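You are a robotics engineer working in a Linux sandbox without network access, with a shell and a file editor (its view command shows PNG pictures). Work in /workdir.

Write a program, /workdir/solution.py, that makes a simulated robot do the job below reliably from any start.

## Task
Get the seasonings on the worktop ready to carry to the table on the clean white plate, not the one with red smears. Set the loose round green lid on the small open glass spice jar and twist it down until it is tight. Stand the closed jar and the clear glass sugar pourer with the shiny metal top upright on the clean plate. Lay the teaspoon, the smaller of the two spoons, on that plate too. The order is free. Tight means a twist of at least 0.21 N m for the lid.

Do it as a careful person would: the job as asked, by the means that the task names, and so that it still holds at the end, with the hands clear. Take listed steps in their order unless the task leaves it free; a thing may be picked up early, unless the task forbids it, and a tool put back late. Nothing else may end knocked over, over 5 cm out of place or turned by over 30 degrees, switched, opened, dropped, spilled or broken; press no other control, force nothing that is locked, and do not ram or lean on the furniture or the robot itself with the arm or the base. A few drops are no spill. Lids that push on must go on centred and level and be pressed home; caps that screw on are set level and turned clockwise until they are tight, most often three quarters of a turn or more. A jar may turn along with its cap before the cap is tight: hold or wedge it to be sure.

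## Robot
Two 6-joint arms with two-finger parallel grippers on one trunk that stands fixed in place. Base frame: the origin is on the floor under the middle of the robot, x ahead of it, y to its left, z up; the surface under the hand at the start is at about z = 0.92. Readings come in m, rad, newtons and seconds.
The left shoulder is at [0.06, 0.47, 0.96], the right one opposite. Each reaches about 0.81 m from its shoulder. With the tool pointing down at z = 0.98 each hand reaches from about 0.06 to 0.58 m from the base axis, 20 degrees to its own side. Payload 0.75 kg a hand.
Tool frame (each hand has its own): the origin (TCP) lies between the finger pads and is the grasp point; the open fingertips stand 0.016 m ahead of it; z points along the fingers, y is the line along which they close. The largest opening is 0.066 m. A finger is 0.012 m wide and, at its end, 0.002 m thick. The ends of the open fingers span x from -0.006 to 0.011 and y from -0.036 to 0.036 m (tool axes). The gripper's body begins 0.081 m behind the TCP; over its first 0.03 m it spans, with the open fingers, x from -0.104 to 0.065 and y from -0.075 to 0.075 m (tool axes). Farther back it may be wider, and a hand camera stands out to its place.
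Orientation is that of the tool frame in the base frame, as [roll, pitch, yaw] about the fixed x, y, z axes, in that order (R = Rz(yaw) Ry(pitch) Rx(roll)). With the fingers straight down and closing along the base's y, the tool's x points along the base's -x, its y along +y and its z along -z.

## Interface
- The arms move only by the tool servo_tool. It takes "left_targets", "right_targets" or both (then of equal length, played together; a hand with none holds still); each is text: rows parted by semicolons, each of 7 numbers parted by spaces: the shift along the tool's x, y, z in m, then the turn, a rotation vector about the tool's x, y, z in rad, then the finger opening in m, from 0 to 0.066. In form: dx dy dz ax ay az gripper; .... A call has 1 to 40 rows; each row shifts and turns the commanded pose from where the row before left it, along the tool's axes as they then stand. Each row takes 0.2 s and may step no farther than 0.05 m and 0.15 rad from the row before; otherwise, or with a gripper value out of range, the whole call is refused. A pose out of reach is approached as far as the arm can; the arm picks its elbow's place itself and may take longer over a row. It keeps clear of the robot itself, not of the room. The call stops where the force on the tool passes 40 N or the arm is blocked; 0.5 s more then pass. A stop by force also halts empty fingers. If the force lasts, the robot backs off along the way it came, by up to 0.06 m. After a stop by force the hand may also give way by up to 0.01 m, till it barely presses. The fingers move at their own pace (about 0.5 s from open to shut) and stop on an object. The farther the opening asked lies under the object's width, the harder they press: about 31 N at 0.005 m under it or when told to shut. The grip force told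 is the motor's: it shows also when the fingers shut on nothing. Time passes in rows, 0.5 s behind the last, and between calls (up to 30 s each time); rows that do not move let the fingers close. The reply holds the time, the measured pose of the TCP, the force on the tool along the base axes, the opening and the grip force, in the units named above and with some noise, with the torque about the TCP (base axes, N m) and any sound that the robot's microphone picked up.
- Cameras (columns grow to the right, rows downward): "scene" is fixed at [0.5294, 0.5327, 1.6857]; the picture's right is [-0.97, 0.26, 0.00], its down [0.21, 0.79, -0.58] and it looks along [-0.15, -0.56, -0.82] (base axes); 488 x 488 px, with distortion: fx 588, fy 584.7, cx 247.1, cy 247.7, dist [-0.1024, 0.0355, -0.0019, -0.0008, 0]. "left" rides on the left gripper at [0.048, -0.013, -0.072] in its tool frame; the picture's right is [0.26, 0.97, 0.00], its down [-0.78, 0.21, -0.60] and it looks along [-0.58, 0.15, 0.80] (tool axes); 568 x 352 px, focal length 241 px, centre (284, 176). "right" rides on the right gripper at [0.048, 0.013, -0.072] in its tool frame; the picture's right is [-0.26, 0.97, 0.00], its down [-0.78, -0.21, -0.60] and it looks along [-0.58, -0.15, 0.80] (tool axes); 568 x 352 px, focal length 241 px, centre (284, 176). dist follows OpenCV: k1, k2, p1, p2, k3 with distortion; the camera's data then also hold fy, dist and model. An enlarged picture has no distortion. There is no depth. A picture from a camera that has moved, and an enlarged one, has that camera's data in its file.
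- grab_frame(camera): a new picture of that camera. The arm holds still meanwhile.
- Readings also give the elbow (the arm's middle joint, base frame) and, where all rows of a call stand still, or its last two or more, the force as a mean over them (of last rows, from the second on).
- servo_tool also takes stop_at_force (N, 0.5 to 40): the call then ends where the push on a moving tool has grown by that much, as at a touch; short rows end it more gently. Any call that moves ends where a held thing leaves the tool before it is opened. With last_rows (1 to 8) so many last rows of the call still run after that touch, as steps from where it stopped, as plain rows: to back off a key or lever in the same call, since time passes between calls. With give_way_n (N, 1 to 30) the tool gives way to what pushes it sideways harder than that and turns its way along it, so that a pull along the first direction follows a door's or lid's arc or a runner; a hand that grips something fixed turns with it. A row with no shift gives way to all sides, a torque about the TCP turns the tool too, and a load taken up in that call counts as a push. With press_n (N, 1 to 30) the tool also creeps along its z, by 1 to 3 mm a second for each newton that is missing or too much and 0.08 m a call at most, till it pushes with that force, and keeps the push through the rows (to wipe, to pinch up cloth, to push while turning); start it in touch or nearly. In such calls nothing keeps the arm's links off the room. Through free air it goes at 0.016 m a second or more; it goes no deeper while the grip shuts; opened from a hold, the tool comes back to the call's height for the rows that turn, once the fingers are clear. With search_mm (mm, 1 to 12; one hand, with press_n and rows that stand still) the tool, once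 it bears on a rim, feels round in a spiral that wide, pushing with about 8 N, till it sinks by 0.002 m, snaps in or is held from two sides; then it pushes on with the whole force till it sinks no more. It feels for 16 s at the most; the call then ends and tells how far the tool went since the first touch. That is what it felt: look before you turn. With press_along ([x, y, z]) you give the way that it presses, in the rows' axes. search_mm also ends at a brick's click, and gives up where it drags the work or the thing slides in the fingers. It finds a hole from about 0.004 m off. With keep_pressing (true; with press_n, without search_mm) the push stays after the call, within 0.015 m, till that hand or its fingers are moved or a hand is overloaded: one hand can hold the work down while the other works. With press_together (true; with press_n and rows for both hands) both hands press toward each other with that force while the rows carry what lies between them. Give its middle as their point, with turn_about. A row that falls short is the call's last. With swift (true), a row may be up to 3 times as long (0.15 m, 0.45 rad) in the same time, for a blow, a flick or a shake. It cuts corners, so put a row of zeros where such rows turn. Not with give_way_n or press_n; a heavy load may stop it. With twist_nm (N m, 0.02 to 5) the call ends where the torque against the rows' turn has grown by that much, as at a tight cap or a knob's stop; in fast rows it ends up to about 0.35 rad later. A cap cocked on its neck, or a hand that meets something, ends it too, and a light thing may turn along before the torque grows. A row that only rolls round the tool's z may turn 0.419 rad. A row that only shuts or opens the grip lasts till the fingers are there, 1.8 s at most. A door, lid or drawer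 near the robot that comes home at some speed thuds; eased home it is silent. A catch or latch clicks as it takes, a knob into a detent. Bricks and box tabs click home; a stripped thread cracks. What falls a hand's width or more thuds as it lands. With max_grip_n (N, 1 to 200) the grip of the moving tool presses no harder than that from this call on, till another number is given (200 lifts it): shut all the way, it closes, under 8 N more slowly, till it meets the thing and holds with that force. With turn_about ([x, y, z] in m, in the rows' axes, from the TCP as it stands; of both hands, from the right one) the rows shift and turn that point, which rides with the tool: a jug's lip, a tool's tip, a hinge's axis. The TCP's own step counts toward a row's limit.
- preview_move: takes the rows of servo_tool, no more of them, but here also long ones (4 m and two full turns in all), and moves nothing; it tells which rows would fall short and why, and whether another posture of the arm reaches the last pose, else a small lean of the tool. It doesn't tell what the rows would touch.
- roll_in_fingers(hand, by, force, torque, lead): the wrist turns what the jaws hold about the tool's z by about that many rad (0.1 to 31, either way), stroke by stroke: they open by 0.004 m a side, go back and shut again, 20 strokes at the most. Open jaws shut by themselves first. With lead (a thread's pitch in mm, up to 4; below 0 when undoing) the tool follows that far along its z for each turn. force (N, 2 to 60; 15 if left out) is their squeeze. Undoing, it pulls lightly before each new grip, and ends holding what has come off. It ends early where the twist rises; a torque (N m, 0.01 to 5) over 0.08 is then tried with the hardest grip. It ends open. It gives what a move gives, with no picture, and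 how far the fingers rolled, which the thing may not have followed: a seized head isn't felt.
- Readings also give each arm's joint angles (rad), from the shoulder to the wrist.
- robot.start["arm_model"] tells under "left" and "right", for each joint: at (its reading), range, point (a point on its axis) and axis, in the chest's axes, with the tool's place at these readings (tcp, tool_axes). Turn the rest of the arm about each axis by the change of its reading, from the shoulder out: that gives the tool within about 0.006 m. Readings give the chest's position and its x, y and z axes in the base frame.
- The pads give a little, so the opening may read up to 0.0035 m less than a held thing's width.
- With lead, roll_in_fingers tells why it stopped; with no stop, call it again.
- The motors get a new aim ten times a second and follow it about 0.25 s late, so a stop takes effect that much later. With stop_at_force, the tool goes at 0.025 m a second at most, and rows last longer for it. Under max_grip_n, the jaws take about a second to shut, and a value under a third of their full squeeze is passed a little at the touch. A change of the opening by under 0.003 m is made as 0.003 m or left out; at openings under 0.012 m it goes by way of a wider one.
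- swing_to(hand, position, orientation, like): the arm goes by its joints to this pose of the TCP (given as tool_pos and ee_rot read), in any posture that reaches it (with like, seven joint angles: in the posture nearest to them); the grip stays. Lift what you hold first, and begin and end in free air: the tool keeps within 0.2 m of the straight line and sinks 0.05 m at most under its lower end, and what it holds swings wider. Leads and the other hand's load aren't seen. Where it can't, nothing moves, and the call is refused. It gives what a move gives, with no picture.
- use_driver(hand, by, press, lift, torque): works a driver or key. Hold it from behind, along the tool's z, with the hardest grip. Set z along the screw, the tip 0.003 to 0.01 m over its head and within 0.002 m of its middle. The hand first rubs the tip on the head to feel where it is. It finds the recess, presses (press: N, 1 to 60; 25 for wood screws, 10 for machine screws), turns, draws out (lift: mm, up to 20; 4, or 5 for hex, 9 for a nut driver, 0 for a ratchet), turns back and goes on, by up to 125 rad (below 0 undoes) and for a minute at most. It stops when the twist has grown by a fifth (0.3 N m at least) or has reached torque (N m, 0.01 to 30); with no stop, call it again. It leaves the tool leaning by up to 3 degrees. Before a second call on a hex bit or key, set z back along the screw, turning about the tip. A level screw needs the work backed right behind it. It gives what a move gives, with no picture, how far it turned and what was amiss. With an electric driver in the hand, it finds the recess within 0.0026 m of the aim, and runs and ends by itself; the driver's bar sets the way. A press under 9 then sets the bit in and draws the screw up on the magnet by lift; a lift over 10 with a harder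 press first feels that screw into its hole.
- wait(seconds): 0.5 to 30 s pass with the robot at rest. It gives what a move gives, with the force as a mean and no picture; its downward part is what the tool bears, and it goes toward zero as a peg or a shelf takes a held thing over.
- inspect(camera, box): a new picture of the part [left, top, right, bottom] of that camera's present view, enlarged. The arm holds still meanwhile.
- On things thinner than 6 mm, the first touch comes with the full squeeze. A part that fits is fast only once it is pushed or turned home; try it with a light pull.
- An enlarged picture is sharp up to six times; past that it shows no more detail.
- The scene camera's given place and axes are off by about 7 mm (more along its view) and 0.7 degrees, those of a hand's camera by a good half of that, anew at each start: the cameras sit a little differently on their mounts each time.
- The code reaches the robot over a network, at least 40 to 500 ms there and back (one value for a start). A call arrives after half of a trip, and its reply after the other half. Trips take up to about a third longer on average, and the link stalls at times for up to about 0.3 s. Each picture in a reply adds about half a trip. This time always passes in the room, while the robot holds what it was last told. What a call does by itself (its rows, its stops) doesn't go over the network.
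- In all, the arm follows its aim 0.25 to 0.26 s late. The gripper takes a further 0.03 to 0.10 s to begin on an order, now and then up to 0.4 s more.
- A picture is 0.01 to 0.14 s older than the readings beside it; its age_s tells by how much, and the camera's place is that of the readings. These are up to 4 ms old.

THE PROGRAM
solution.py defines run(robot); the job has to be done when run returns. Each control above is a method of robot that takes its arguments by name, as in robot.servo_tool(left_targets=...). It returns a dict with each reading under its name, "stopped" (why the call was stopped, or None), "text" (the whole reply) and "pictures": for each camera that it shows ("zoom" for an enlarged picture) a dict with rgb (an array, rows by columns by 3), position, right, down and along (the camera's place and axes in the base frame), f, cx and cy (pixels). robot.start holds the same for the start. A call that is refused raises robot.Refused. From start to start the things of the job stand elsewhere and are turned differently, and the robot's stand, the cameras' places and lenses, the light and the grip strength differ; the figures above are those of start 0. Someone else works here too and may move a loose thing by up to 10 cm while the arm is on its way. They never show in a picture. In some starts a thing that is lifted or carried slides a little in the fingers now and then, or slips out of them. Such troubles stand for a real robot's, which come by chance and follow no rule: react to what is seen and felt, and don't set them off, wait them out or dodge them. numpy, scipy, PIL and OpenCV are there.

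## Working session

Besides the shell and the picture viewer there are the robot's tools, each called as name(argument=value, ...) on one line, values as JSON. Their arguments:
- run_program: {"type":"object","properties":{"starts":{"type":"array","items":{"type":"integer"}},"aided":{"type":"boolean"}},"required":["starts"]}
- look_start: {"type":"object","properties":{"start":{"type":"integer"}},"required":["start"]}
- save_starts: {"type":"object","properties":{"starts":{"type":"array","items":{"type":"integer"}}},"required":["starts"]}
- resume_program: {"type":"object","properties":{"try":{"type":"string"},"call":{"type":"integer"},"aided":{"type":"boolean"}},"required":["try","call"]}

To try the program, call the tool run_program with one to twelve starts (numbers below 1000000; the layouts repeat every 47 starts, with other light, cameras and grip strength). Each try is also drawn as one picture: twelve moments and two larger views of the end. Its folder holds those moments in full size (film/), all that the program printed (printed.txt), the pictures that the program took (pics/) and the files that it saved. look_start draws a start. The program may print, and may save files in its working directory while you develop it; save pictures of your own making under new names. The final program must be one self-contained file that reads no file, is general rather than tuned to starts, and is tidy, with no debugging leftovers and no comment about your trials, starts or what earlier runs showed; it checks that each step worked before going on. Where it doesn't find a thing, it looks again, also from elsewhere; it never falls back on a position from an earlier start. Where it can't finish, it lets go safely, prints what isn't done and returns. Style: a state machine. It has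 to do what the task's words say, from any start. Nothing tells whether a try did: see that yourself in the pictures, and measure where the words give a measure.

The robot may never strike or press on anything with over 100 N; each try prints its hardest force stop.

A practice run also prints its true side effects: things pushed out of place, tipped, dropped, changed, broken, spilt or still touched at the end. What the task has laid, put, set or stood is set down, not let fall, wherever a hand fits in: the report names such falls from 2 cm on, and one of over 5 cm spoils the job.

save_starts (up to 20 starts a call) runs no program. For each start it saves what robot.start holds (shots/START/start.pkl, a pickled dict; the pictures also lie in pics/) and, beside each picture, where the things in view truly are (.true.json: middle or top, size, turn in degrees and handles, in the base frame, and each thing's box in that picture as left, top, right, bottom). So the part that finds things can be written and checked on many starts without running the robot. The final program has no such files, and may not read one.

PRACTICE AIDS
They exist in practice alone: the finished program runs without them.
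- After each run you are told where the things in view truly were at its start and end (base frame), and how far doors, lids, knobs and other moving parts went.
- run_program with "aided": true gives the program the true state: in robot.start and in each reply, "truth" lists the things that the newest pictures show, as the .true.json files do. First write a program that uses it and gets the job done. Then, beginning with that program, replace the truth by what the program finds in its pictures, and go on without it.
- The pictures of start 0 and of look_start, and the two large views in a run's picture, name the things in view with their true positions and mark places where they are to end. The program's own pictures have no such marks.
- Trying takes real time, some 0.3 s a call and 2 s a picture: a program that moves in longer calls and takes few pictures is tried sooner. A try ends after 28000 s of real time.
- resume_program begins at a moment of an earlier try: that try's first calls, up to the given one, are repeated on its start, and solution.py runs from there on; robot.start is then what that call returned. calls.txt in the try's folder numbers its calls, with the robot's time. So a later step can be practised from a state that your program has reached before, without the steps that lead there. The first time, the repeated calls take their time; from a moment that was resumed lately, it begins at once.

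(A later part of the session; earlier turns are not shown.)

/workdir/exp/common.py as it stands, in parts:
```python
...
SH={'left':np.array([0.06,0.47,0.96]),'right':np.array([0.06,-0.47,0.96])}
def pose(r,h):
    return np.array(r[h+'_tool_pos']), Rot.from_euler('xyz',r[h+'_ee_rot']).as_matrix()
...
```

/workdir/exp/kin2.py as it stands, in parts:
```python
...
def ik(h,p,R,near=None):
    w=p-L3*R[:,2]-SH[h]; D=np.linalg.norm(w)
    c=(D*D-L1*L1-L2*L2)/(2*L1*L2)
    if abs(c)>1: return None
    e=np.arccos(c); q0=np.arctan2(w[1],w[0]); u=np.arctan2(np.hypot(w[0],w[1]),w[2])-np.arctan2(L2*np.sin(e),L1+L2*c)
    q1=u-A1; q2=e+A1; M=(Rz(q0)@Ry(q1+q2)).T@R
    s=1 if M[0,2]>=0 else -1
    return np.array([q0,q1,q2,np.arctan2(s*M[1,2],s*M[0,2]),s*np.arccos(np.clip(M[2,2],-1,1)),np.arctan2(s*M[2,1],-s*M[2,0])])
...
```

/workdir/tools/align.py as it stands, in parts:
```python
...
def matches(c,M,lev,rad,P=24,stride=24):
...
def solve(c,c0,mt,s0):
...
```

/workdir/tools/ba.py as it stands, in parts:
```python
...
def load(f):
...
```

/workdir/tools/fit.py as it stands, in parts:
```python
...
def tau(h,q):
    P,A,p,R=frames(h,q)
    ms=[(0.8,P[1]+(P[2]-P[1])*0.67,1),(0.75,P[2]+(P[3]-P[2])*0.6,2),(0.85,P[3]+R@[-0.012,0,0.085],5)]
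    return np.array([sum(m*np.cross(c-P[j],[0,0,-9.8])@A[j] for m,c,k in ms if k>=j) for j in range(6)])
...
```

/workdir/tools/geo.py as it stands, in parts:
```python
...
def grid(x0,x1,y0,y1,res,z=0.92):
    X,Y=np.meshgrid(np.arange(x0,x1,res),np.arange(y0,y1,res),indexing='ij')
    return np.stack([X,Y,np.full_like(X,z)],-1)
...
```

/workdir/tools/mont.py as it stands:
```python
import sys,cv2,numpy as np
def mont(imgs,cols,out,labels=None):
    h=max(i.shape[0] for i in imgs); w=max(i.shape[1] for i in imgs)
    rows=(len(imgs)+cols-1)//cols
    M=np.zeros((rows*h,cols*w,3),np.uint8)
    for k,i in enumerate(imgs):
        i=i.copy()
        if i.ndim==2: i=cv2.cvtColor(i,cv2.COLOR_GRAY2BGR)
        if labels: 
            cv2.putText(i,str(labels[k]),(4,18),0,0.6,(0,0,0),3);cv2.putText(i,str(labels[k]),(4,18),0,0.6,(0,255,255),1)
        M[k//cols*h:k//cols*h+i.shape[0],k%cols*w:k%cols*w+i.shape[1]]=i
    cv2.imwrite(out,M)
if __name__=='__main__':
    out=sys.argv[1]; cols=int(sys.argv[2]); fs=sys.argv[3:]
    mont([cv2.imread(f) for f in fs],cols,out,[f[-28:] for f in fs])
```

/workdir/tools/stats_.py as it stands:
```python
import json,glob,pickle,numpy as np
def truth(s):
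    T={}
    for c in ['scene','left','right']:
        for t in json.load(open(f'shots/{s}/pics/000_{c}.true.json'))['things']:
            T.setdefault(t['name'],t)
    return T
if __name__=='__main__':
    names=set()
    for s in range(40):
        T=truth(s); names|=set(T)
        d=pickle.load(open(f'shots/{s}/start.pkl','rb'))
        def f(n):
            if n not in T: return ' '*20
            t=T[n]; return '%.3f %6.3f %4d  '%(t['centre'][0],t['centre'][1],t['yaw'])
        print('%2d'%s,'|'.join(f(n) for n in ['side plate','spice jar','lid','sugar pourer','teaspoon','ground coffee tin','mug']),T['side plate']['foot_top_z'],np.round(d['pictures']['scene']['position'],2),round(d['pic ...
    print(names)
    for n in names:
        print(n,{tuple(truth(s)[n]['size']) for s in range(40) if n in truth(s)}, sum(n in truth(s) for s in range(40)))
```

View /workdir/view/a.png

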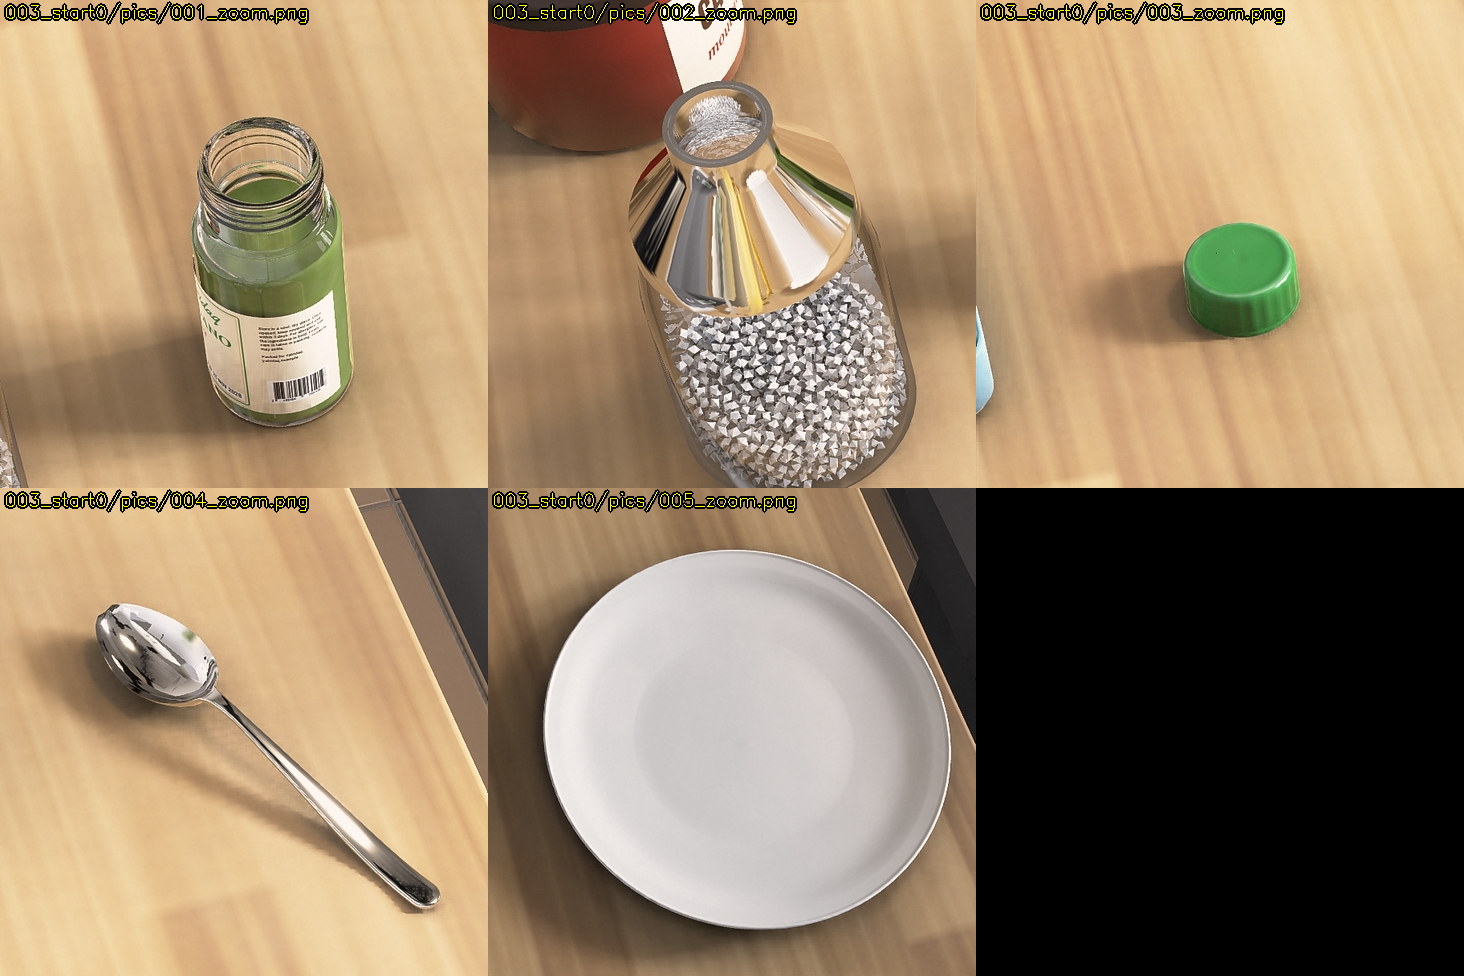

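View /workdir/view/b.png

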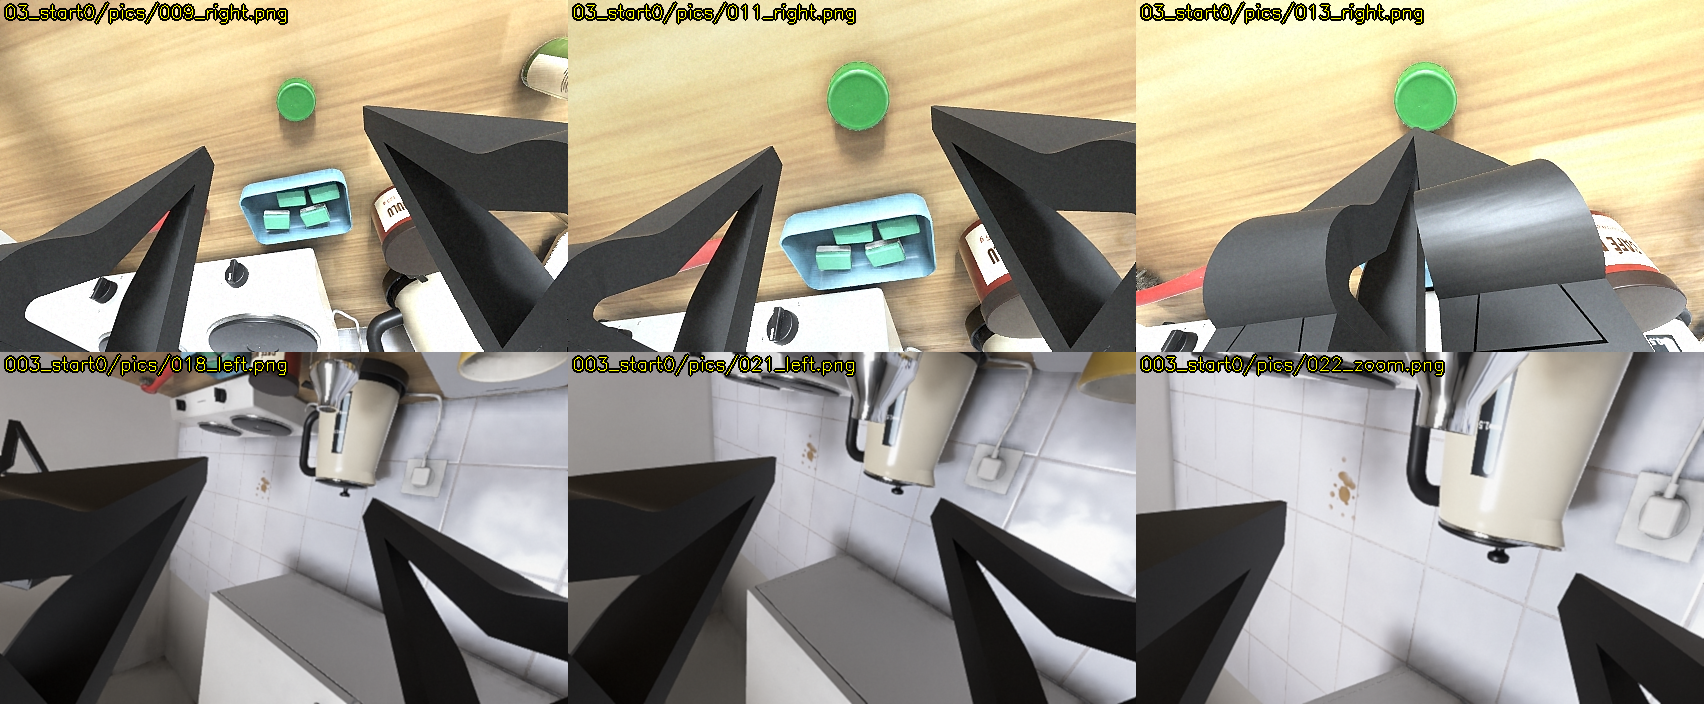

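```bash
cd /workdir; cat /tmp/a.py | head -70; python3 - <<'E'
import pickle,numpy as np
from collections import Counter
C=Counter()
for s in range(40):
    d=pickle.load(open(f'shots/{s}/start.pkl','rb'))
    for c in ('left','right','scene'):
        p=d['pictures'][c]
        C[(c,p['rgb'].shape,'dist' in p,p.get('model'))]+=1
print(C)
print([round(pickle.load(open(f'shots/{s}/start.pkl','rb'))['pictures']['left']['f']) for s in range(40)])
print({k:v for k,v in d['pictures']['left'].items() if k!='rgb'})
print({k:v for k,v in d.items() if k not in('pictures','text','arm_model')})
E
```

```text
import sys; sys.path.insert(0,'/workdir/tools')
from geo import *; from mont import mont
from scipy.optimize import least_squares
np.set_printoptions(suppress=True,linewidth=200,precision=4)
# approximate corners in pixels for left cam: far end of the top edge, A, B, far end of the low edge
init={'left':[[(150,112),(207,105),(206,130),(165,212)],[(420,175),(373,146),(363,165),(378,225)]],
      'right':[[(160,176),(204,146),(214,166),(200,225)],[(420,114),(364,106),(364,129),(408,212)]]}
def samp(g,p): return cv2.remap(g,p[...,0].astype(np.float32),p[...,1].astype(np.float32),cv2.INTER_LINEAR)
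res={}; outs=[]
for h in init:
  for s in range(40):
    d=pickle.load(open(f'/workdir/shots/{s}/start.pkl','rb')); c=Cam(d['pictures'][h])
    g=c.rgb.astype(np.float32).max(2); gl=np.minimum(g,110)
    p=np.array(d[h+'_tool_pos']); R=Rot.from_euler('xyz',d[h+'_ee_rot']).as_matrix()
    cs=[]
    for fi,poly in enumerate(init[h]):
        poly=np.array(poly,float); sg=1 if fi==0 else -1
        def edges(poly):
            E=[]
            for a,b in zip(poly[:-1],poly[1:]):
                t=np.linspace(0.15,0.85,14)[:,None]; u=(b-a)/np.linalg.norm(b-a); E.append((a+t*(b-a),sg*np.array([u[1],-u[0]])))
            return E
        E=edges(poly); S=np.stack(np.meshgrid(np.arange(-22,23),np.arange(-22,23)),-1).reshape(-1,1,2)
        sc=sum((samp(gl,P+2.5*n+S)-samp(gl,P-2.5*n+S)).sum(1) for P,n in E)
        poly=poly+S[sc.argmax(),0]
        for it in range(3):
            Ls=[]
            for P,n in edges(poly):
                t=np.arange(-4,4.01,0.25); pr=samp(g,P[:,None]+t[None,:,None]*n)
                gr=np.gradient(pr,axis=1); gr=np.maximum(gr,0)**3
                o=(gr*t).sum(1)/(gr.sum(1)+1e-9); Q=(P+o[:,None]*n).astype(np.float32)
                vx,vy,x0,y0=cv2.fitLine(Q,cv2.DIST_WELSCH,0.5,0.01,0.01).ravel(); Ls.append(np.array([vy,-vx,-(vy*x0-vx*y0)]))
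            X=lambda a,b:np.cross(a,b)[:2]/np.cross(a,b)[2]
            pj=lambda L,q:q-(L[:2]@q+L[2])*L[:2]
            poly=np.array([pj(Ls[0],poly[0]),X(Ls[0],Ls[1]),X(Ls[1],Ls[2]),pj(Ls[2],poly[3])])
        cs.append(poly)
    res[h,s]=(np.array(cs),(c.C-p)@R,R.T@c.R,d[h+'_gripper_width'])
pickle.dump(res,open('/tmp/fing.pkl','wb'))
for h in init:
    A=np.array([res[h,s][0] for s in range(40)]); C=np.mean([res[h,s][1] for s in range(40)],0); R=np.mean([res[h,s][2] for s in range(40)],0)
    print(h,'cam',C,np.std([res[h,s][1] for s in range(40)],0),'\n',R, np.std([res[h,s][2] for s in range(40)],0).max())
    print('std',A.std(0).reshape(2,-1)); print('ridge len',np.round(np.linalg.norm(A[:,0,1]-A[:,0,2],axis=1),1))
    M=A.mean(0)
    for fi in (0,1):
        v=np.c_[(M[fi]-[284,176])/241.3,np.ones(4)]@R.T; y=0.033*(2*fi-1)
        print(M[fi].round(1).tolist(),'\n',C+v*((y-C[1])/v[:,1])[:,None])
Counter({('left', (352, 568, 3), False, None): 40, ('right', (352, 568, 3), False, None): 40, ('scene', (488, 488, 3), True, 'radial'): 40})
[241, 241, 241, 241, 241, 241, 241, 241, 241, 241, 241, 241, 241, 241, 241, 241, 241, 241, 241, 241, 241, 241, 241, 241, 241, 241, 241, 241, 241, 241, 241, 241, 241, 241, 241, 241, 241, 241, 241, 241]
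{'position': array([0.2524, 0.4584, 1.231 ]), 'right': array([-0.2566,  0.9665,  0.0021]), 'down': array([0.7785, 0.2054, 0.593 ]), 'along': array([ 0.5727,  0.1539, -0.8052]), 'f': 241.3, 'cx': 284.0, 'cy': 176.0, 'age_s': 0.014}
{'stopped': None, 'clock': 0.0, 'left_tool_pos': [0.3005, 0.47, 1.1587], 'left_ee_rot': [3.14, -0.004, -3.14], 'left_contact_force': [-0.3, 0.1, -0.4], 'left_torque': [-0.02, -0.04, -0.02], 'left_gripper_width': 0.0659, 'left_gripper_force': 0.0, 'left_joint angles': [0.0, -0.337, 0.0, 1.583, -0.002, 1.901, 0.0], 'left_elbow': [0.0171, 0.47, 1.263], 'right_tool_pos': [0.2739, -0.2252, 1.1373], 'right_ee_rot': [-3.134, -0.005, 3.141], 'right_contact_force': [0.0, 0.1, 0.5], 'right_torque': [0.01, -0.02, -0.01], 'right_gripper_width': 0.0659, 'right_gripper_force': 0.2, 'right_joint angles': [0.853, -0.079, 0.0, 1.401, 0.0, 1.827, 0.852], 'right_elbow': [0.084, -0.4431, 1.2642], 'chest position': [0.0002, 0.0, 0.9598], 'chest axes': [[1.0, -0.0002, 0.0], [0.0002, 1.0, 0.0], [0.0, 0.0, 1.0]]}
```

```bash
cd /workdir; cat > /tmp/lag.py <<'E'
import sys; sys.path.insert(0,'/workdir/tools')
sys.argv=sys.argv[:1]
from fit import *
np.set_printoptions(suppress=True,linewidth=220,precision=1)
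for s in (0,7,23,28):
    L=pickle.load(open(f'runs/006_start{s}/log.pkl','rb'))
    for h in SH:
        prev=None; D=[]
        for t,r,e in L:
            if t!='go' or e[0]!=h: continue
            qc=ik(h,e[1],e[2]); qm=ik(h,*pose(r,h))
            if prev is not None: D.append((qm-prev,qc-qm,tau(h,qm)))
            prev=qm
        D=np.array(D); out=[]
        for j in range(6):
            k=abs(D[:,0,j])>0.03; sg=np.sign(D[k,0,j]); t=D[k,2,j]
            A=np.c_[sg,np.ones(len(sg))] if j in(0,3,5,4) else np.c_[sg,t,sg*abs(t)]
            x=np.linalg.lstsq(A,D[k,1,j]*1e3,rcond=None)[0]; out.append('%s r%.1f'%(x,np.std(A@x-D[k,1,j]*1e3)))
        print(s,h[0],' | '.join(out))
print(D[:,2,1],D[:,1,1]*1e3,D[:,0,1]*1e3,sep='\n')
E
python3 /tmp/lag.py; head -c 3500 runs/005_start14/printed.txt
```

```text
0 l [ 0.5 -7.7] r10.0 | [ 8.1 -0.5  1.2] r4.5 | [ 6.5 -1.6  0.3] r5.1 | [2.6 5.9] r0.0 | [8.3 0. ] r3.6 | [ 6.7 -4.7] r6.2
0 r [-1.7 12.2] r15.2 | [8.5 0.  0.8] r4.4 | [-4.2 -1.1  2.3] r5.8 | [ 1.  -4.7] r0.0 | [ 5.8 -3.1] r3.6 | [6.7 7.4] r10.8
7 l [ -0.5 -10.8] r12.8 | [ 8.7 -0.6  1.1] r5.7 | [15.6 -0.8 -2.7] r5.8 | [4.4 6.9] r0.0 | [ 5.5 -2.4] r4.8 | [ 6.8 -6.8] r7.5
7 r [-0.5  9.2] r10.6 | [ 4.5 -0.9  1.7] r5.1 | [ 6.9 -0.6 -0.1] r4.5 | [ 3.6 -5. ] r0.0 | [ 4.3 -2.5] r3.8 | [5.8 6.7] r8.0
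23 l [ -1.5 -10.2] r10.5 | [ 9.2 -0.7  1.4] r5.2 | [15.9 -0.7 -2.6] r5.7 | [1.5 7.3] r0.0 | [ 2.3 -3.4] r4.3 | [ 7.2 -6.5] r8.4
23 r [-2.1 12.4] r15.1 | [8.9 0.2 1. ] r5.8 | [ 3.1 -2.7  1.5] r8.2 | [ 5.1 -6.5] r0.0 | [5.2 3.3] r6.1 | [5.8 7.6] r10.3
28 l [2.5 5.9] r5.8 | [ 6.7 -2.3  1.5] r4.1 | [41.3 -0.5 -9. ] r5.4 | [ 0.5 -8.7] r0.2 | [ 4.6 -4.7] r6.3 | [2.2 2.6] r4.0
28 r [-0.9  6.7] r12.7 | [ 5.5 -1.3  1.6] r5.2 | [-25.3   0.1   8.5] r5.5 | [ 1.9 -1.2] r0.0 | [ 6.7 -4.4] r4.0 | [5.3 4.8] r8.1
[3.4 5.3 7.  5.5 5.6 5.8 5.8 5.8 5.7 7.4 6.6 7.9 8.8 2.9 3.3 2.7 4.9 4.9 4.5 0.7]
[ 12.   -1.9   3.9 -23.1  10.5   5.4   4.1   1.9   1.9   7.2 -28.8  10.5   3.6 -14.4  16.5  -8.   13.9   9.4 -12.3  -1.4]
[ 483.1  283.8  282.8 -288.6   32.9    5.1    1.3    2.2    0.   287.6 -232.9  209.6  156.9 -996.3   77.8  -51.7  370.7   19.8  -57.8 -589.7]
t 4.1 go right [ 0.37 -0.15  1.13] err mm [-2.1  0.7  3.2] deg [ 0.21 -0.11 -0.02] F [-16.7, -15.3, -15.6] T [0.28, -0.17, -0.03] w 0.066 0.1 None
t 5.1 go right [ 0.37 -0.15  1.09] err mm [  3.2   4.3 -11.3] deg [-0.89  0.97  0.04] F [16.9, 18.2, 8.8] T [-0.3, 0.1, -0.07] w 0.066 0.0 None
t 6.3 wait err [  2.9   3.6 -12.5] [-0.89  0.97  0.04] F [15.8, 17.7, 10.5]
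t 7.4 wait err [  2.8   3.5 -12.5] [-0.89  0.97  0.04] F [15.9, 17.4, 8.6]
t 9.1 wait err [  2.8   3.3 -12.3] [-0.89  0.97  0.04] F [14.3, 14.9, 7.6]
t 10.7 wait err [  2.7   3.2 -12.1] [-0.89  0.97  0.04] F [12.2, 14.2, 5.9]
t 13.4 wait err [  2.6   2.9 -11.6] [-0.78  0.97  0.04] F [10.9, 11.9, 4.9]
t 16.1 wait err [  2.5   2.8 -11.2] [-0.78  0.97 -0.08] F [10.0, 10.8, 3.7]
t 20.7 wait err [  2.6   2.4 -10.3] [-0.72  0.86 -0.09] F [8.0, 9.5, 2.7]
t 25.4 wait err [ 2.4  2.3 -9.8] [-0.61  0.8  -0.09] F [7.7, 7.0, 3.3]
t 26.8 go right [ 0.372 -0.15   1.09 ] err mm [ 1.4  1.8 -8.8] deg [-0.49  0.69  0.03] F [-5.9, -5.8, -9.1] T [0.21, -0.26, -0.06] w 0.066 0.0 None
t 28.3 go right [ 0.374 -0.15   1.09 ] err mm [ 0.6  1.4 -5.5] deg [-0.21  0.52 -0.03] F [-9.1, -7.5, -9.4] T [0.2, -0.27, -0.05] w 0.066 0.0 None
t 29.7 go right [ 0.376 -0.15   1.09 ] err mm [ 0.5  0.6 -2.6] deg [ 0.03  0.23 -0.09] F [-11.2, -10.3, -10.9] T [0.21, -0.3, -0.05] w 0.066 0.0 None
t 31.2 go right [ 0.378 -0.15   1.09 ] err mm [ 0.1 -1.  -0.8] deg [ 0.15  0.11 -0.09] F [-11.5, -9.5, -9.3] T [0.18, -0.24, -0.07] w 0.066 0.1 None
t 32.6 go right [ 0.38 -0.15  1.09] err mm [-0.7 -1.6  1.4] deg [ 0.26 -0.11 -0.09] F [-10.5, -10.2, -7.4] T [0.11, -0.15, -0.05] w 0.066 0.1 None
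t 34.1 go right [ 0.378 -0.15   1.09 ] err mm [ 1.4 -1.5  1.4] deg [ 0.26 -0.11 -0.09] F [-5.0, -5.7, -3.8] T [0.05, -0.14, 0.01] w 0.066 0.0 None
t 35.5 go right [ 0.376 -0.15   1.09 ] err mm [ 2.5 -1.   0.4] deg [0.21 0.   0.15] F [7.0, 7.2, 8.4] T [-0.26, 0.14, -0.01] w 0.066 0.0 None
t 37.0 go right [ 0.374 -0.15   1.09 ] err mm [ 3.  -0.6 -2.9] deg [-0.09  0.4   0.09] F [10.2, 10.5, 8.3] T [-0.29, 0.23, 0.01] w 0.066 0.0 None
t 38.5 go right [ 0.372 -0.15   1.09 ] err mm [ 2.3  0.6 -5.2] deg [-0.32  0.63  0.09] F [13.5, 12.4, 9.2] T [-0.25, 0.18, 0.04] w 0.066 0.0 None
t 39.9 go right [ 0.37 -0.15  1.09] err mm [ 3.1  1.  -7.3] deg [-0.61  0.8   0.1 ] F [15.0, 14.1, 8.6] T [-0.29, 0.24, 0.02] w 0.066 0.2 None
t 41.4 go right [ 0.37  -0.148  1.09 ] err mm [ 1.7  0.5 -7.5] deg [-0.55  0.8   0.21] F [2.7, 2.3, -1.3] T [-0.07, 0.01, 0.04] w 0.066 0.0 None
t 42.8 go right [ 0.37  -0.146  1.09 ] err mm [ 1.5 -0.7 -5.6] deg [-0.32  0.57  0.21] F [-5.7, -7.5, -8.9] T [0.22, -0.28, 0.03] w 0.066 0.0 None
t 44.3 go right [ 0.37  -0.144  1.09 ] err mm [ 1.  -1.1 -2.9] deg [-0.02  0.29  0.21] F [-8.9, -10.0, -10.0] T [0.2, -0.26, 0.01] w 0.066 0.1 None
t 45.7 go right [ 0.37  -0.142  1.09 ] err mm [ 0.7 -2.  -1.3] deg [0.09 0.11 0.21] F [-9.7, -11.5, -10.9] T [0.25, -0.25, 0.04] w 0.066 0.1 None
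t 47.2 go right [ 0.37 -0.14  1.09] err mm [-0.1 -2.5  0.6] deg [ 0.26 -0.11  0.21] F [-12.2, -13.6, -10.2] T [0.27, -0.26, 0.01] w 0.066 0.0 None
t 48.6 go right [ 0.37  -0.142  1.09 ] err mm [-0.1 -0.4  0.6] deg [ 0.44 -0.11  0.21] F [-1.4, -0.6, 0.6] T [0.0, -0.06, 0.0] w 0.066 0.0 None
t 50.1 go right [ 0.37  -0.144  1.09 ] err mm [0.4 0.9 0.5] deg [ 0.32 -0.11  0.09] F [0.7, 1.7, 1.2] T [0.07, -0.11, -0.03] w 0.066 0.1 None
t 51.5 go right [ 0.37  -0.146  1.09 ] err mm [ 1.3  1.2 -1.5] deg [0.09 0.17 0.02] F [8.9, 9.8, 8.2] T [-0.19, 0.13, -0.1] w 
```

```bash
cd /workdir; mkdir -p src; cat > src/a_kin.py <<'E'
"""Puts the teaspoon, the sugar pourer and the closed spice jar on the clean plate.

The arms calibrate themselves on the grain of the worktop, find the things by their shapes
and colours in the hand cameras, and work through the job as a state machine (class Job).
Lengths are in m, angles in rad; poses are 4 x 4 matrices in the base frame.
"""
import itertools

import cv2
import numpy as np
from scipy import ndimage
from scipy.spatial.transform import Rotation

TABLE = 0.92
OPEN = 0.066
SHOULDER = {"left": np.array([0.06, 0.47, 0.96]), "right": np.array([0.06, -0.47, 0.96])}
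UPPER_ARM, FOREARM, HAND, ELBOW_SET = 0.30594, 0.3, 0.1997, 0.1974
JOINT_LOW = np.array([-2.5, -1.7, 0.33, -2.0, -1.7, -2.93])
JOINT_HIGH = np.array([2.5, 1.25, 2.9, 2.0, 2.12, 2.93])
UP = np.array([0.0, 0.0, 1.0])


# ---------------------------------------------------------------- geometry

def rot_y(a):
    c, s = np.cos(a), np.sin(a)
    return np.array([[c, 0, s], [0, 1, 0], [-s, 0, c]])


def rot_z(a):
    c, s = np.cos(a), np.sin(a)
    return np.array([[c, -s, 0], [s, c, 0], [0, 0, 1]])


def rot(vector):
    return cv2.Rodrigues(np.asarray(vector, float))[0]


def rotvec(matrix):
    return Rotation.from_matrix(matrix).as_rotvec()


def pose(position=(0, 0, 0), axes=np.eye(3)):
    out = np.eye(4)
    out[:3, :3], out[:3, 3] = axes, position
    return out


def apply(frame, points):
    return np.asarray(points) @ frame[:3, :3].T + frame[:3, 3]


def shifted(frame, shift):
    return pose(frame[:3, 3] + shift, frame[:3, :3])


def difference(a, b):
    """Shift and turn that lead from pose b to pose a, in base axes."""
    return np.r_[a[:3, 3] - b[:3, 3], rotvec(a[:3, :3] @ b[:3, :3].T)]


def wrap(angle):
    return (angle + np.pi) % (2 * np.pi) - np.pi


def heading(angle):
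    return np.array([np.cos(angle), np.sin(angle), 0.0])


def tool_axes(azimuth, pitch, roll=0.0):
    """Fingers straight down at pitch 0, level toward the azimuth at pitch pi / 2."""
    return rot_z(azimuth) @ rot_y(np.pi - pitch) @ rot_z(roll)


def forward(side, q):
    waist = rot_z(q[0])
    fore = waist @ rot_y(q[1] + q[2])
    axes = fore @ rot_z(q[3]) @ rot_y(q[4]) @ rot_z(q[5])
    upper = waist @ rot_y(q[1] + ELBOW_SET)
    return pose(SHOULDER[side] + UPPER_ARM * upper[:, 2] + FOREARM * fore[:, 2] + HAND * axes[:, 2], axes)


def inverse(side, frame):
    """Joint angles for a tool pose, with the forearm rolled least; None if it is too far."""
    wrist = frame[:3, 3] - HAND * frame[:3, 2] - SHOULDER[side]
    cosine = (wrist @ wrist - UPPER_ARM ** 2 - FOREARM ** 2) / (2 * UPPER_ARM * FOREARM)
    if abs(cosine) > 1:
        return None
    bend = np.arccos(cosine)
    waist = np.arctan2(wrist[1], wrist[0])
    upper = (np.arctan2(np.hypot(*wrist[:2]), wrist[2])
             - np.arctan2(FOREARM * np.sin(bend), UPPER_ARM + FOREARM * cosine))
    m = (rot_z(waist) @ rot_y(upper + bend)).T @ frame[:3, :3]
    s = 1 if m[0, 2] >= 0 else -1
    return np.array([waist, upper - ELBOW_SET, bend + ELBOW_SET, np.arctan2(s * m[1, 2], s * m[0, 2]),
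                     s * np.arccos(np.clip(m[2, 2], -1, 1)), np.arctan2(s * m[2, 1], -s * m[2, 0])])


def jacobian(function, x):
    base = function(x)
    return np.array([difference(function(x + 1e-5 * e), base) / 1e-5 for e in np.eye(len(x))]).T


E
cat > src/c_cal.py <<'E'
# ---------------------------------------------------------------- pictures

def blur(image, sigma):
    return cv2.GaussianBlur(image, (0, 0), sigma)


def sample(image, uv):
    """Bilinear values of an image at an array of pixel places; 0 outside."""
    flat = np.asarray(uv, np.float32).reshape(-1, 2)
    padded = np.zeros((-(-len(flat) // 1024) * 1024, 2), np.float32)
    padded[:len(flat)] = flat
    values = cv2.remap(image, padded.reshape(-1, 1024, 2), None, cv2.INTER_LINEAR)
    return values.reshape((-1,) + image.shape[2:])[:len(flat)].reshape(uv.shape[:-1] + image.shape[2:])


class Sheet:
    """A grid over the worktop: rows run along x, columns along y."""

    def __init__(self, step, x=(0.18, 0.82), y=(-0.56, 0.56)):
        self.step, self.origin = step, np.array([x[0], y[0]])
        self.shape = (round((x[1] - x[0]) / step), round((y[1] - y[0]) / step))

    def place(self, cells, height=0.0):
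        xy = self.origin + self.step * np.asarray(cells, float)
        return np.concatenate([xy, np.full(xy.shape[:-1] + (1,), TABLE + height)], -1)

    def points(self, height=0.0):
        return self.place(np.moveaxis(np.indices(self.shape), 0, -1), height)

    def cells(self, points):
        return (np.asarray(points)[..., :2] - self.origin) / self.step


class View:
    """A hand camera's picture and the place from which it was truly taken."""

    def __init__(self, arm, picture):
        self.arm, self.joints, self.rgb = arm, arm.joints, np.asarray(picture["rgb"])
        self.lens = np.array([[picture["f"], 0, picture["cx"]],
                              [0, picture.get("fy", picture["f"]), picture["cy"]], [0, 0, 1]])
        if picture.get("dist") is not None:
            self.rgb = cv2.undistort(self.rgb, self.lens, np.array(picture["dist"]))
        u, _, vt = np.linalg.svd(np.array([picture["right"], picture["down"], picture["along"]]).T)
        self.mount = np.linalg.inv(forward(arm.side, self.joints)) @ pose(picture["position"], u @ vt)
        self.slack = np.zeros(6)
        self.wood = self.find_wood()
        self.update()

    def in_tool(self, errors):
        return pose(self.mount[:3, 3] + errors[6:9], rot(errors[9:]) @ self.mount[:3, :3])

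    def model(self, errors):
        return forward(self.arm.side, self.joints + errors[:6]) @ self.in_tool(errors)

    def update(self):
        frame = self.model(self.arm.errors)
        self.eye, self.axes = frame[:3, 3] + self.slack[:3], rot(self.slack[3:]) @ frame[:3, :3]

    def project(self, points):
        q = (np.asarray(points) - self.eye) @ (self.axes @ self.lens.T)
        return np.where(q[..., 2:] > 0.01, q[..., :2] / np.maximum(q[..., 2:], 0.01), -1000.0)

    def from_above(self, image, sheet, height=0.0):
        """The image as it falls on a level plane, on the sheet's grid."""
        plane = np.array([[0, sheet.step, sheet.origin[0]], [sheet.step, 0, sheet.origin[1]],
                          [0, 0, TABLE + height]])
        plane[:, 2] -= self.eye
        return cv2.warpPerspective(image, self.lens @ self.axes.T @ plane, sheet.shape[::-1],
                                   flags=cv2.INTER_LINEAR | cv2.WARP_INVERSE_MAP)

    def find_wood(self):
        smooth = blur(self.rgb.astype(np.float32), 1.0) + 4
        red, blue = np.log(smooth[..., 0] / smooth[..., 1]), np.log(smooth[..., 2] / smooth[..., 1])
        wood = (red > 0.02) & (red < 0.45) & (blue < -0.12) & (blue > -0.8) & (smooth[..., 1] > 45)
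        if wood.sum() > 200:
            wood &= (abs(red - np.median(red[wood])) < 0.13) & (abs(blue - np.median(blue[wood])) < 0.22)
        return wood


# ---------------------------------------------------------------- self-calibration

GRAIN = Sheet(0.001)
ERROR_SPREAD = np.array([0.015, 0.015, 0.015, 0.05, 0.05, 0.05] + [0.004] * 3 + [0.006] * 3)
SLACK_SPREAD = np.array([0.0003] * 3 + [0.001] * 3)
FINGER_OUTLINE = np.array([[0.0164, -0.004], [0.0098, 0.016], [-0.0008, 0.016], [-0.004, -0.004]])


def grain(view, fine, coarse):
    """The wood's grain between two scales (mm) as seen from above, and where it shows."""
    shown = view.from_above(view.wood.astype(np.uint8) * 255, GRAIN) > 127
    near = np.zeros(GRAIN.shape, np.uint8)
    drop = view.eye[2] - TABLE
    cv2.circle(near, GRAIN.cells(view.eye).astype(int)[::-1].tolist(), int(min(2.5 * drop, 0.5) / GRAIN.step), 1, -1)
    mask = cv2.erode(near & shown, np.ones((7, 7), np.uint8)).astype(np.float32)
    grey = np.log(view.from_above(view.rgb[..., 1:].sum(2).astype(np.float32), GRAIN) + 10) * mask
    band = blur(grey, fine) / (blur(mask, fine) + 1e-4) - blur(grey, coarse) / (blur(mask, coarse) + 1e-4)
    band *= mask
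    size = (6 * coarse + 1,) * 2
    return band / np.sqrt(cv2.blur(band * band, size) / (cv2.blur(mask, size) + 1e-4) + 1e-5), mask


def match_grain(first, second, reach, half=24):
    """Cells of one grain picture, their places in another, and how well those are fixed along y."""
    (a, mask_a), (b, mask_b) = first, second
    shared = cv2.blur(mask_a * mask_b, (2 * half, 2 * half))
    ri, rj = half + reach[0], half + reach[1]
    found = []
    for i, j in np.argwhere(shared[ri:-ri:28, rj:-rj:28] > 0.6) * 28 + (ri, rj):
        r = cv2.matchTemplate(b[i - ri:i + ri, j - rj:j + rj], a[i - half:i + half, j - half:j + half],
                              cv2.TM_CCOEFF_NORMED)
        m, n = np.unravel_index(r.argmax(), r.shape)
        if r[m, n] < 0.55 or m in (0, len(r) - 1):
            continue
        bend_x = 2 * r[m, n] - r[m - 1, n] - r[m + 1, n] + 1e-9
        bend_y, dn = 0.0, 0.0
        if 2 <= n < r.shape[1] - 2:
            bend_y = (2 * r[m, n] - r[m, n - 2] - r[m, n + 2]) / 4 + 1e-9
            dn = (r[m, n + 2] - r[m, n - 2]) / (8 * bend_y)
        dm = (r[m + 1, n] - r[m - 1, n]) / (2 * bend_x)
        found.append((i, j, i + m + dm - reach[0], j + n + dn - reach[1], min(bend_y / bend_x, 1) ** 0.5))
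    return np.array(found).reshape(-1, 5)


def hit_table(view, rays):
    """Where rays of a camera meet the worktop, and how that changes with the camera's pose."""
    d = rays @ view.axes.T
    d *= (TABLE - view.eye[2]) / d[:, 2:]
    by_shift = np.eye(3)[:2] - (d[:, :2] / d[:, 2:])[:, :, None] * UP
    return (view.eye + d)[:, :2], np.concatenate([by_shift, np.cross(d[:, None], by_shift)], 2)


def finger_pixels(view, mount, corners, opening):
    """Pixels of points (tool x, z) on the inner faces of the two fingers."""
    points = np.array([[[x, s * opening / 2, z] for x, z in corners] for s in (-1, 1)])
    q = (points - mount[..., None, None, :3, 3]) @ (mount[..., None, :3, :3] @ view.lens.T)
    return q[..., :2] / q[..., 2:]


def find_fingertips(views):
    """Pixels of the open fingertips, which stand still in a hand's pictures while all else moves."""
    view = views[0]
    light = np.mean([np.minimum(v.rgb.max(2), 130) for v in views], 0).astype(np.float32)
    light = blur(light, 0.8)
    best = view.mount
    for step, gap in ((0.0016, 3.0), (0.0005, 1.5), (0.00015, 1.2)):
        mounts = np.array([shifted(best, step * np.array(s)) for s in itertools.product(range(-7, 8), repeat=3)])
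        corners = finger_pixels(view, mounts, FINGER_OUTLINE, OPEN)
        edges = np.diff(corners, axis=2)
        normals = edges[..., ::-1] * np.array([[[1, -1]], [[-1, 1]]]) / np.linalg.norm(edges, axis=-1, keepdims=True)
        along = corners[:, :, :-1] + edges * np.linspace(0.1, 0.9, 9).reshape(-1, 1, 1, 1, 1)
        contrast = sample(light, along + gap * normals) - sample(light, along - gap * normals)
        best = mounts[contrast.sum((0, 2, 3)).argmax()]
    return finger_pixels(view, best, FINGER_OUTLINE[1:3], OPEN).mean(1)


def adjust(views, pairs, tips, noise, slack):
    """One robust least-squares step on the arms' joint and camera errors; gives the share of good matches."""
    arms = list(tips)
    start = 12 * len(arms)
    state = np.concatenate([arm.errors for arm in arms] + [view.slack for view in views])
    weight = np.concatenate([ERROR_SPREAD] * len(arms) + [SLACK_SPREAD * slack] * len(views)) ** -2
    normal, gradient = np.diag(weight), -weight * state
    chains = np.zeros((len(views), 6, len(state)))
    for i, view in enumerate(views):
        k = 12 * arms.index(view.arm)
        chains[i, :, k:k + 12] = jacobian(view.model, view.arm.errors)
        chains[i, :, start + 6 * i:start + 6 * i + 6] = np.eye(6)
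    good = []
    for (i, j), (rays_i, rays_j, firm) in pairs.items():
        (a, by_i), (b, by_j) = hit_table(views[i], rays_i), hit_table(views[j], rays_j)
        w = np.c_[np.ones(len(firm)), firm] / noise
        good += list(abs(a - b)[:, 0] < 3 * noise)
        w /= np.sqrt(1 + ((a - b) * w) ** 2)
        rows = (by_i * w[..., None]).reshape(-1, 6) @ chains[i] - (by_j * w[..., None]).reshape(-1, 6) @ chains[j]
        normal += rows.T @ rows
        gradient -= rows.T @ ((a - b) * w).ravel()
    for k, arm in enumerate(arms):
        view = next(v for v in views if v.arm is arm)
        miss = np.array([(finger_pixels(view, view.in_tool(arm.errors + e), FINGER_OUTLINE[1:3], OPEN).mean(1)
                          - tips[arm]).ravel() for e in np.r_[np.zeros((1, 12)), 1e-5 * np.eye(12)]]) / 0.7
        rows = (miss[1:] - miss[0]).T / 1e-5
        normal[12 * k:12 * k + 12, 12 * k:12 * k + 12] += rows.T @ rows
        gradient[12 * k:12 * k + 12] -= rows.T @ miss[0]
    state += np.linalg.solve(normal, gradient)
    for k, arm in enumerate(arms):
        arm.errors = state[12 * k:12 * k + 12]
    for view, own in zip(views, state[start:].reshape(-1, 6)):
        view.slack = own
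        view.update()
    return np.mean(good) if good else 0.0


def calibrate(views, tips):
    """Finds the errors of joints and camera mounts that make the wood's grain agree in all views."""
    share = 0.0
    for scales, reach, noise in (((2, 8), (26, 26), 0.004), ((2, 8), (12, 18), 0.0015),
                                 ((1, 4), (4, 10), 0.0005), ((1, 4), (3, 8), 0.0003)):
        layers = [grain(view, *scales) for view in views]
        pairs = {}
        for i, j in itertools.combinations(range(len(views)), 2):
            found = match_grain(layers[i], layers[j], reach)
            if len(found) > 3:
                pairs[i, j] = ((GRAIN.place(found[:, :2]) - views[i].eye) @ views[i].axes,
                               (GRAIN.place(found[:, 2:4]) - views[j].eye) @ views[j].axes, found[:, 4])
        for _ in range(5):
            share = adjust(views, pairs, tips, noise, 1.0)
    return share, pairs


E
cat > tools/lib.py <<'E'
import sys,glob,pickle,time
sys.path.insert(0,'/workdir/tools')
for f in sorted(glob.glob('/workdir/src/*.py')): exec(compile(open(f).read(),f,'exec'))
from mont import mont
np.set_printoptions(suppress=True,linewidth=220,precision=2)
def bgr(i): return np.ascontiguousarray(i[...,::-1])
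class FakeArm:
    def __init__(s,side): s.side=side; s.errors=np.zeros(12)
    def take(s,r):
        s.joints=np.delete(r[s.side+'_joint angles'],2)*([-1,1,1,-1,1,-1] if s.side=='left' else 1)
E
cat > /tmp/t1.py <<'E'
exec(open('/workdir/tools/lib.py').read())
for s in (0,7,23,28):
    L=pickle.load(open(f'runs/006_start{s}/log.pkl','rb'))
    arms={h:FakeArm(h) for h in SHOULDER}; V=[]
    for t,r,e in L:
        if t=='pic':
            a=arms[e[0]]; a.take(e[2]); V.append(View(a,r['pictures'][e[0]]))
    t0=time.time()
    tips={a:find_fingertips([v for v in V if v.arm is a]) for a in arms.values()}
    t1=time.time(); sh,pairs=calibrate(V,tips); print(s,'share',sh,'t',t1-t0,time.time()-t1)
    for a in arms.values():
        v=[v for v in V if v.arm is a][0]
        print(a.side,a.errors*1e3,(finger_pixels(v,v.in_tool(a.errors),FINGER_OUTLINE[1:3],OPEN).mean(1)-tips[a]).ravel())
        S=np.array([v.slack for v in V if v.arm is a])*1e3; print('  slack rms',np.sqrt((S**2).mean(0)),'max',abs(S).max(0),abs(S).argmax(0))
    pickle.dump(([(a.side,a.errors) for a in arms.values()],[v.slack for v in V]),open(f'/tmp/cal{s}.pkl','wb'))
E
python3 /tmp/t1.py
```

```text
0 share 0.9978795861980339 t 0.3217630386352539 33.660686016082764
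left [-23.05  -3.99  -0.16  30.36 -49.82  46.87  -1.84  -2.87   2.46 -12.03  -4.14  -1.07] [-1.16 -0.26 -0.62 -0.85]
  slack rms [0.32 0.35 0.2  0.63 1.3  0.8 ] max [0.64 0.56 0.45 1.34 3.14 1.79] [13 13  1  3 13  2]
right [ -7.69   9.48 -14.34  -8.46  30.57  -0.83   0.18  -0.1   -1.64  -2.18   1.13  -0.61] [-1.37 -0.42 -0.05 -0.89]
  slack rms [0.26 0.17 0.33 0.44 0.51 0.41] max [0.5  0.4  0.76 1.01 0.97 1.  ] [17 18  4  3 18 17]
7 share 0.9963562511200048 t 0.30884361267089844 37.50591015815735
left [ 10.45   7.96 -12.8  -34.1    8.36 -21.25  -4.98   1.93   2.24   1.2   -3.6   -0.11] [1.01 0.2  0.22 0.11]
  slack rms [0.13 0.17 0.22 0.38 0.73 0.46] max [0.27 0.4  0.56 0.9  1.71 1.36] [ 9  8 13  4 12 17]
right [ 15.27   6.01  -3.29 -48.06  -5.72  63.59   3.06  -0.12  -0.8    5.51  -1.68   1.12] [ 0.88 -0.75 -1.55  0.04]
  slack rms [0.14 0.18 0.29 0.65 0.48 0.63] max [0.29 0.36 0.65 1.48 1.13 1.1 ] [ 7 12  0 17 10  5]
23 share 0.9986770299321978 t 0.3281838893890381 38.189584493637085
left [  3.34   1.56  -2.56 -14.19  24.99 -13.     1.    -3.95  -2.63  -5.66   2.26  -0.48] [ 1.61 -1.37  1.7  -1.5 ]
  slack rms [0.22 0.2  0.22 0.29 0.94 0.51] max [0.42 0.41 0.44 0.74 1.75 0.96] [ 9 14 13 15 12  2]
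right [ 23.44   4.71  -0.25 -64.36  11.58 -40.13   6.4   -3.37  -5.55  -2.42  -1.65  -1.64] [ 0.67 -1.22 -0.91 -0.91]
  slack rms [0.24 0.27 0.29 0.46 0.75 0.7 ] max [0.51 0.67 0.73 0.84 1.98 1.26] [11  3  7 15  0 12]
28 share 0.9992779783393502 t 0.3048841953277588 39.14375329017639
left [ 17.67   1.83  -1.21 -34.25  10.28  49.42  -1.57   0.39  -1.44  -4.28   2.33   1.66] [-0.5  -3.86  1.45 -3.56]
  slack rms [0.23 0.26 0.24 0.73 0.52 0.49] max [0.42 0.38 0.53 1.61 1.13 0.95] [ 1  4  9  3 11  1]
right [ 15.65   1.59   1.56 -25.06 -34.47  28.21  -2.86   1.72   5.64   3.75   7.43  -0.43] [-1.95 -2.4  -1.66 -2.41]
  slack rms [0.28 0.35 0.31 0.89 0.93 1.19] max [0.79 0.7  0.66 2.06 2.01 2.48] [ 4 15 15 11 15  2]
```

```bash
cd /workdir; cat > /tmp/t2.py <<'E'
exec(open('/workdir/tools/lib.py').read())
from stats_ import truth
ims=[]
for s in (0,7,23,28):
    L=pickle.load(open(f'runs/006_start{s}/log.pkl','rb')); E,S=pickle.load(open(f'/tmp/cal{s}.pkl','rb'))
    arms={h:FakeArm(h) for h in SHOULDER}; V=[]
    for h,e in E: arms[h].errors=e
    for t,r,e in L:
        if t=='pic':
            a=arms[e[0]]; a.take(e[2]); V.append(View(a,r['pictures'][e[0]]))
    for v,k in zip(V,S): v.slack=k; v.update()
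    for a in arms.values():
        W=[v for v in V if v.arm is a]; tips=find_fingertips(W); m=np.mean([v.rgb for v in W],0).astype(np.uint8)
        P=finger_pixels(W[0],W[0].in_tool(a.errors),FINGER_OUTLINE,OPEN)
        for f in (0,1):
            c=tips[f].round().astype(int); im=cv2.resize(bgr(m)[c[1]-35:c[1]+35,c[0]-35:c[0]+35],None,fx=5,fy=5,interpolation=cv2.INTER_CUBIC)
            im=np.clip(im*1.6,0,255).astype(np.uint8)
            T=lambda p:((p-c+35.5)*5).astype(np.int32)
            cv2.polylines(im,[T(P[f])],False,(0,0,255),1); cv2.circle(im,tuple(T(tips[f])),3,(0,255,0),-1); ims.append(im)
    # lid by triangulation of the green blob
    lid=np.array(truth(s)['lid']['centre']); A=np.zeros((3,3)); b=np.zeros(3); n=0
    for v in V:
        uv=v.project(lid)
        if not(30<uv[0]<540 and 25<uv[1]<320): continue
        f=v.rgb.astype(float); g=((f[...,1]>1.25*f[...,0])&(f[...,1]>1.25*f[...,2])).astype(np.uint8); k,lab,st,cen=cv2.connectedComponentsWithStats(g)
        i=lab[int(uv[1]),int(uv[0])]
        d=np.linalg.norm(v.eye-lid)
        if i==0: continue
        ray=v.axes@np.linalg.inv(v.lens)@np.r_[cen[i],1]; p=v.eye+ray*(lid[2]-v.eye[2])/ray[2]
        print(s,v.arm.side,((p-lid)*1e3)[:2].round(1),end=';')
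    print()
mont(ims,4,'view/a.png')
E
python3 /tmp/t2.py
```

```text
0 right [-0.4 -3.3];0 right [-0.4 -3.6];0 right [ 0.4 -3.7];0 right [-0.4 -3.7];0 right [-0.3 -2.9];0 right [ 0.9 -3.1];0 right [-0.6 -4. ];0 right [-3.6 -5.1];0 right [-0.7 -3.8];0 right [ -1.1 -10. ];0 right [-0.2 -3.4];0 left [-0.8 -2.6];0 left [ 8.1 -2.2];0 left [-0.  -3.1];0 left [-4.6  0.9];0 left [-1.6 -1.3];0 left [-1.6 -2.2];
7 right [ 0.1 -1.6];7 right [ 0.2 -3.2];7 right [ 0.7 -2.7];7 right [ 0.2 -2.5];7 right [-1.3 -5.6];7 right [-0.2 -2.4];7 right [-2.6 -2.8];7 right [-1.4 -2.9];7 right [-9.3 -6.2];7 right [-0.5 -2.3];7 right [-0.2 -4.5];7 right [ 0.  -2.3];7 left [ 2.  -2.6];7 left [-0.1 -1.5];7 left [-0.2 -1.4];
23 right [-11.5  -1. ];23 right [-3.4 -2.2];23 right [-3.2 -2.5];23 right [-2.  -2.7];23 right [-2.7 -2.6];23 right [-3.5 -2.6];23 right [-3.5 -1.7];23 right [-2.5 -1.8];23 right [-3.7 -2.7];23 right [-6.7 -4. ];23 right [-3.9 -2.8];23 right [-3.3 -4.7];23 right [-3.3 -2.4];23 left [-3.8 -2.5];23 left [-3.5 -2. ];23 left [-9.5  3. ];23 left [-4.8 -0.8];23 left [-4.5 -1.6];
28 right [5.3 1.2];28 right [4.7 1.6];28 right [4.8 0.8];28 right [4.9 1.6];28 right [5.6 1.8];28 right [4.5 0.8];28 right [4.5 3.6];28 left [4.5 1.9];28 left [4.4 2.1];28 left [5. 2.];28 left [4.3 3.3];28 left [4.  1.9];
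```

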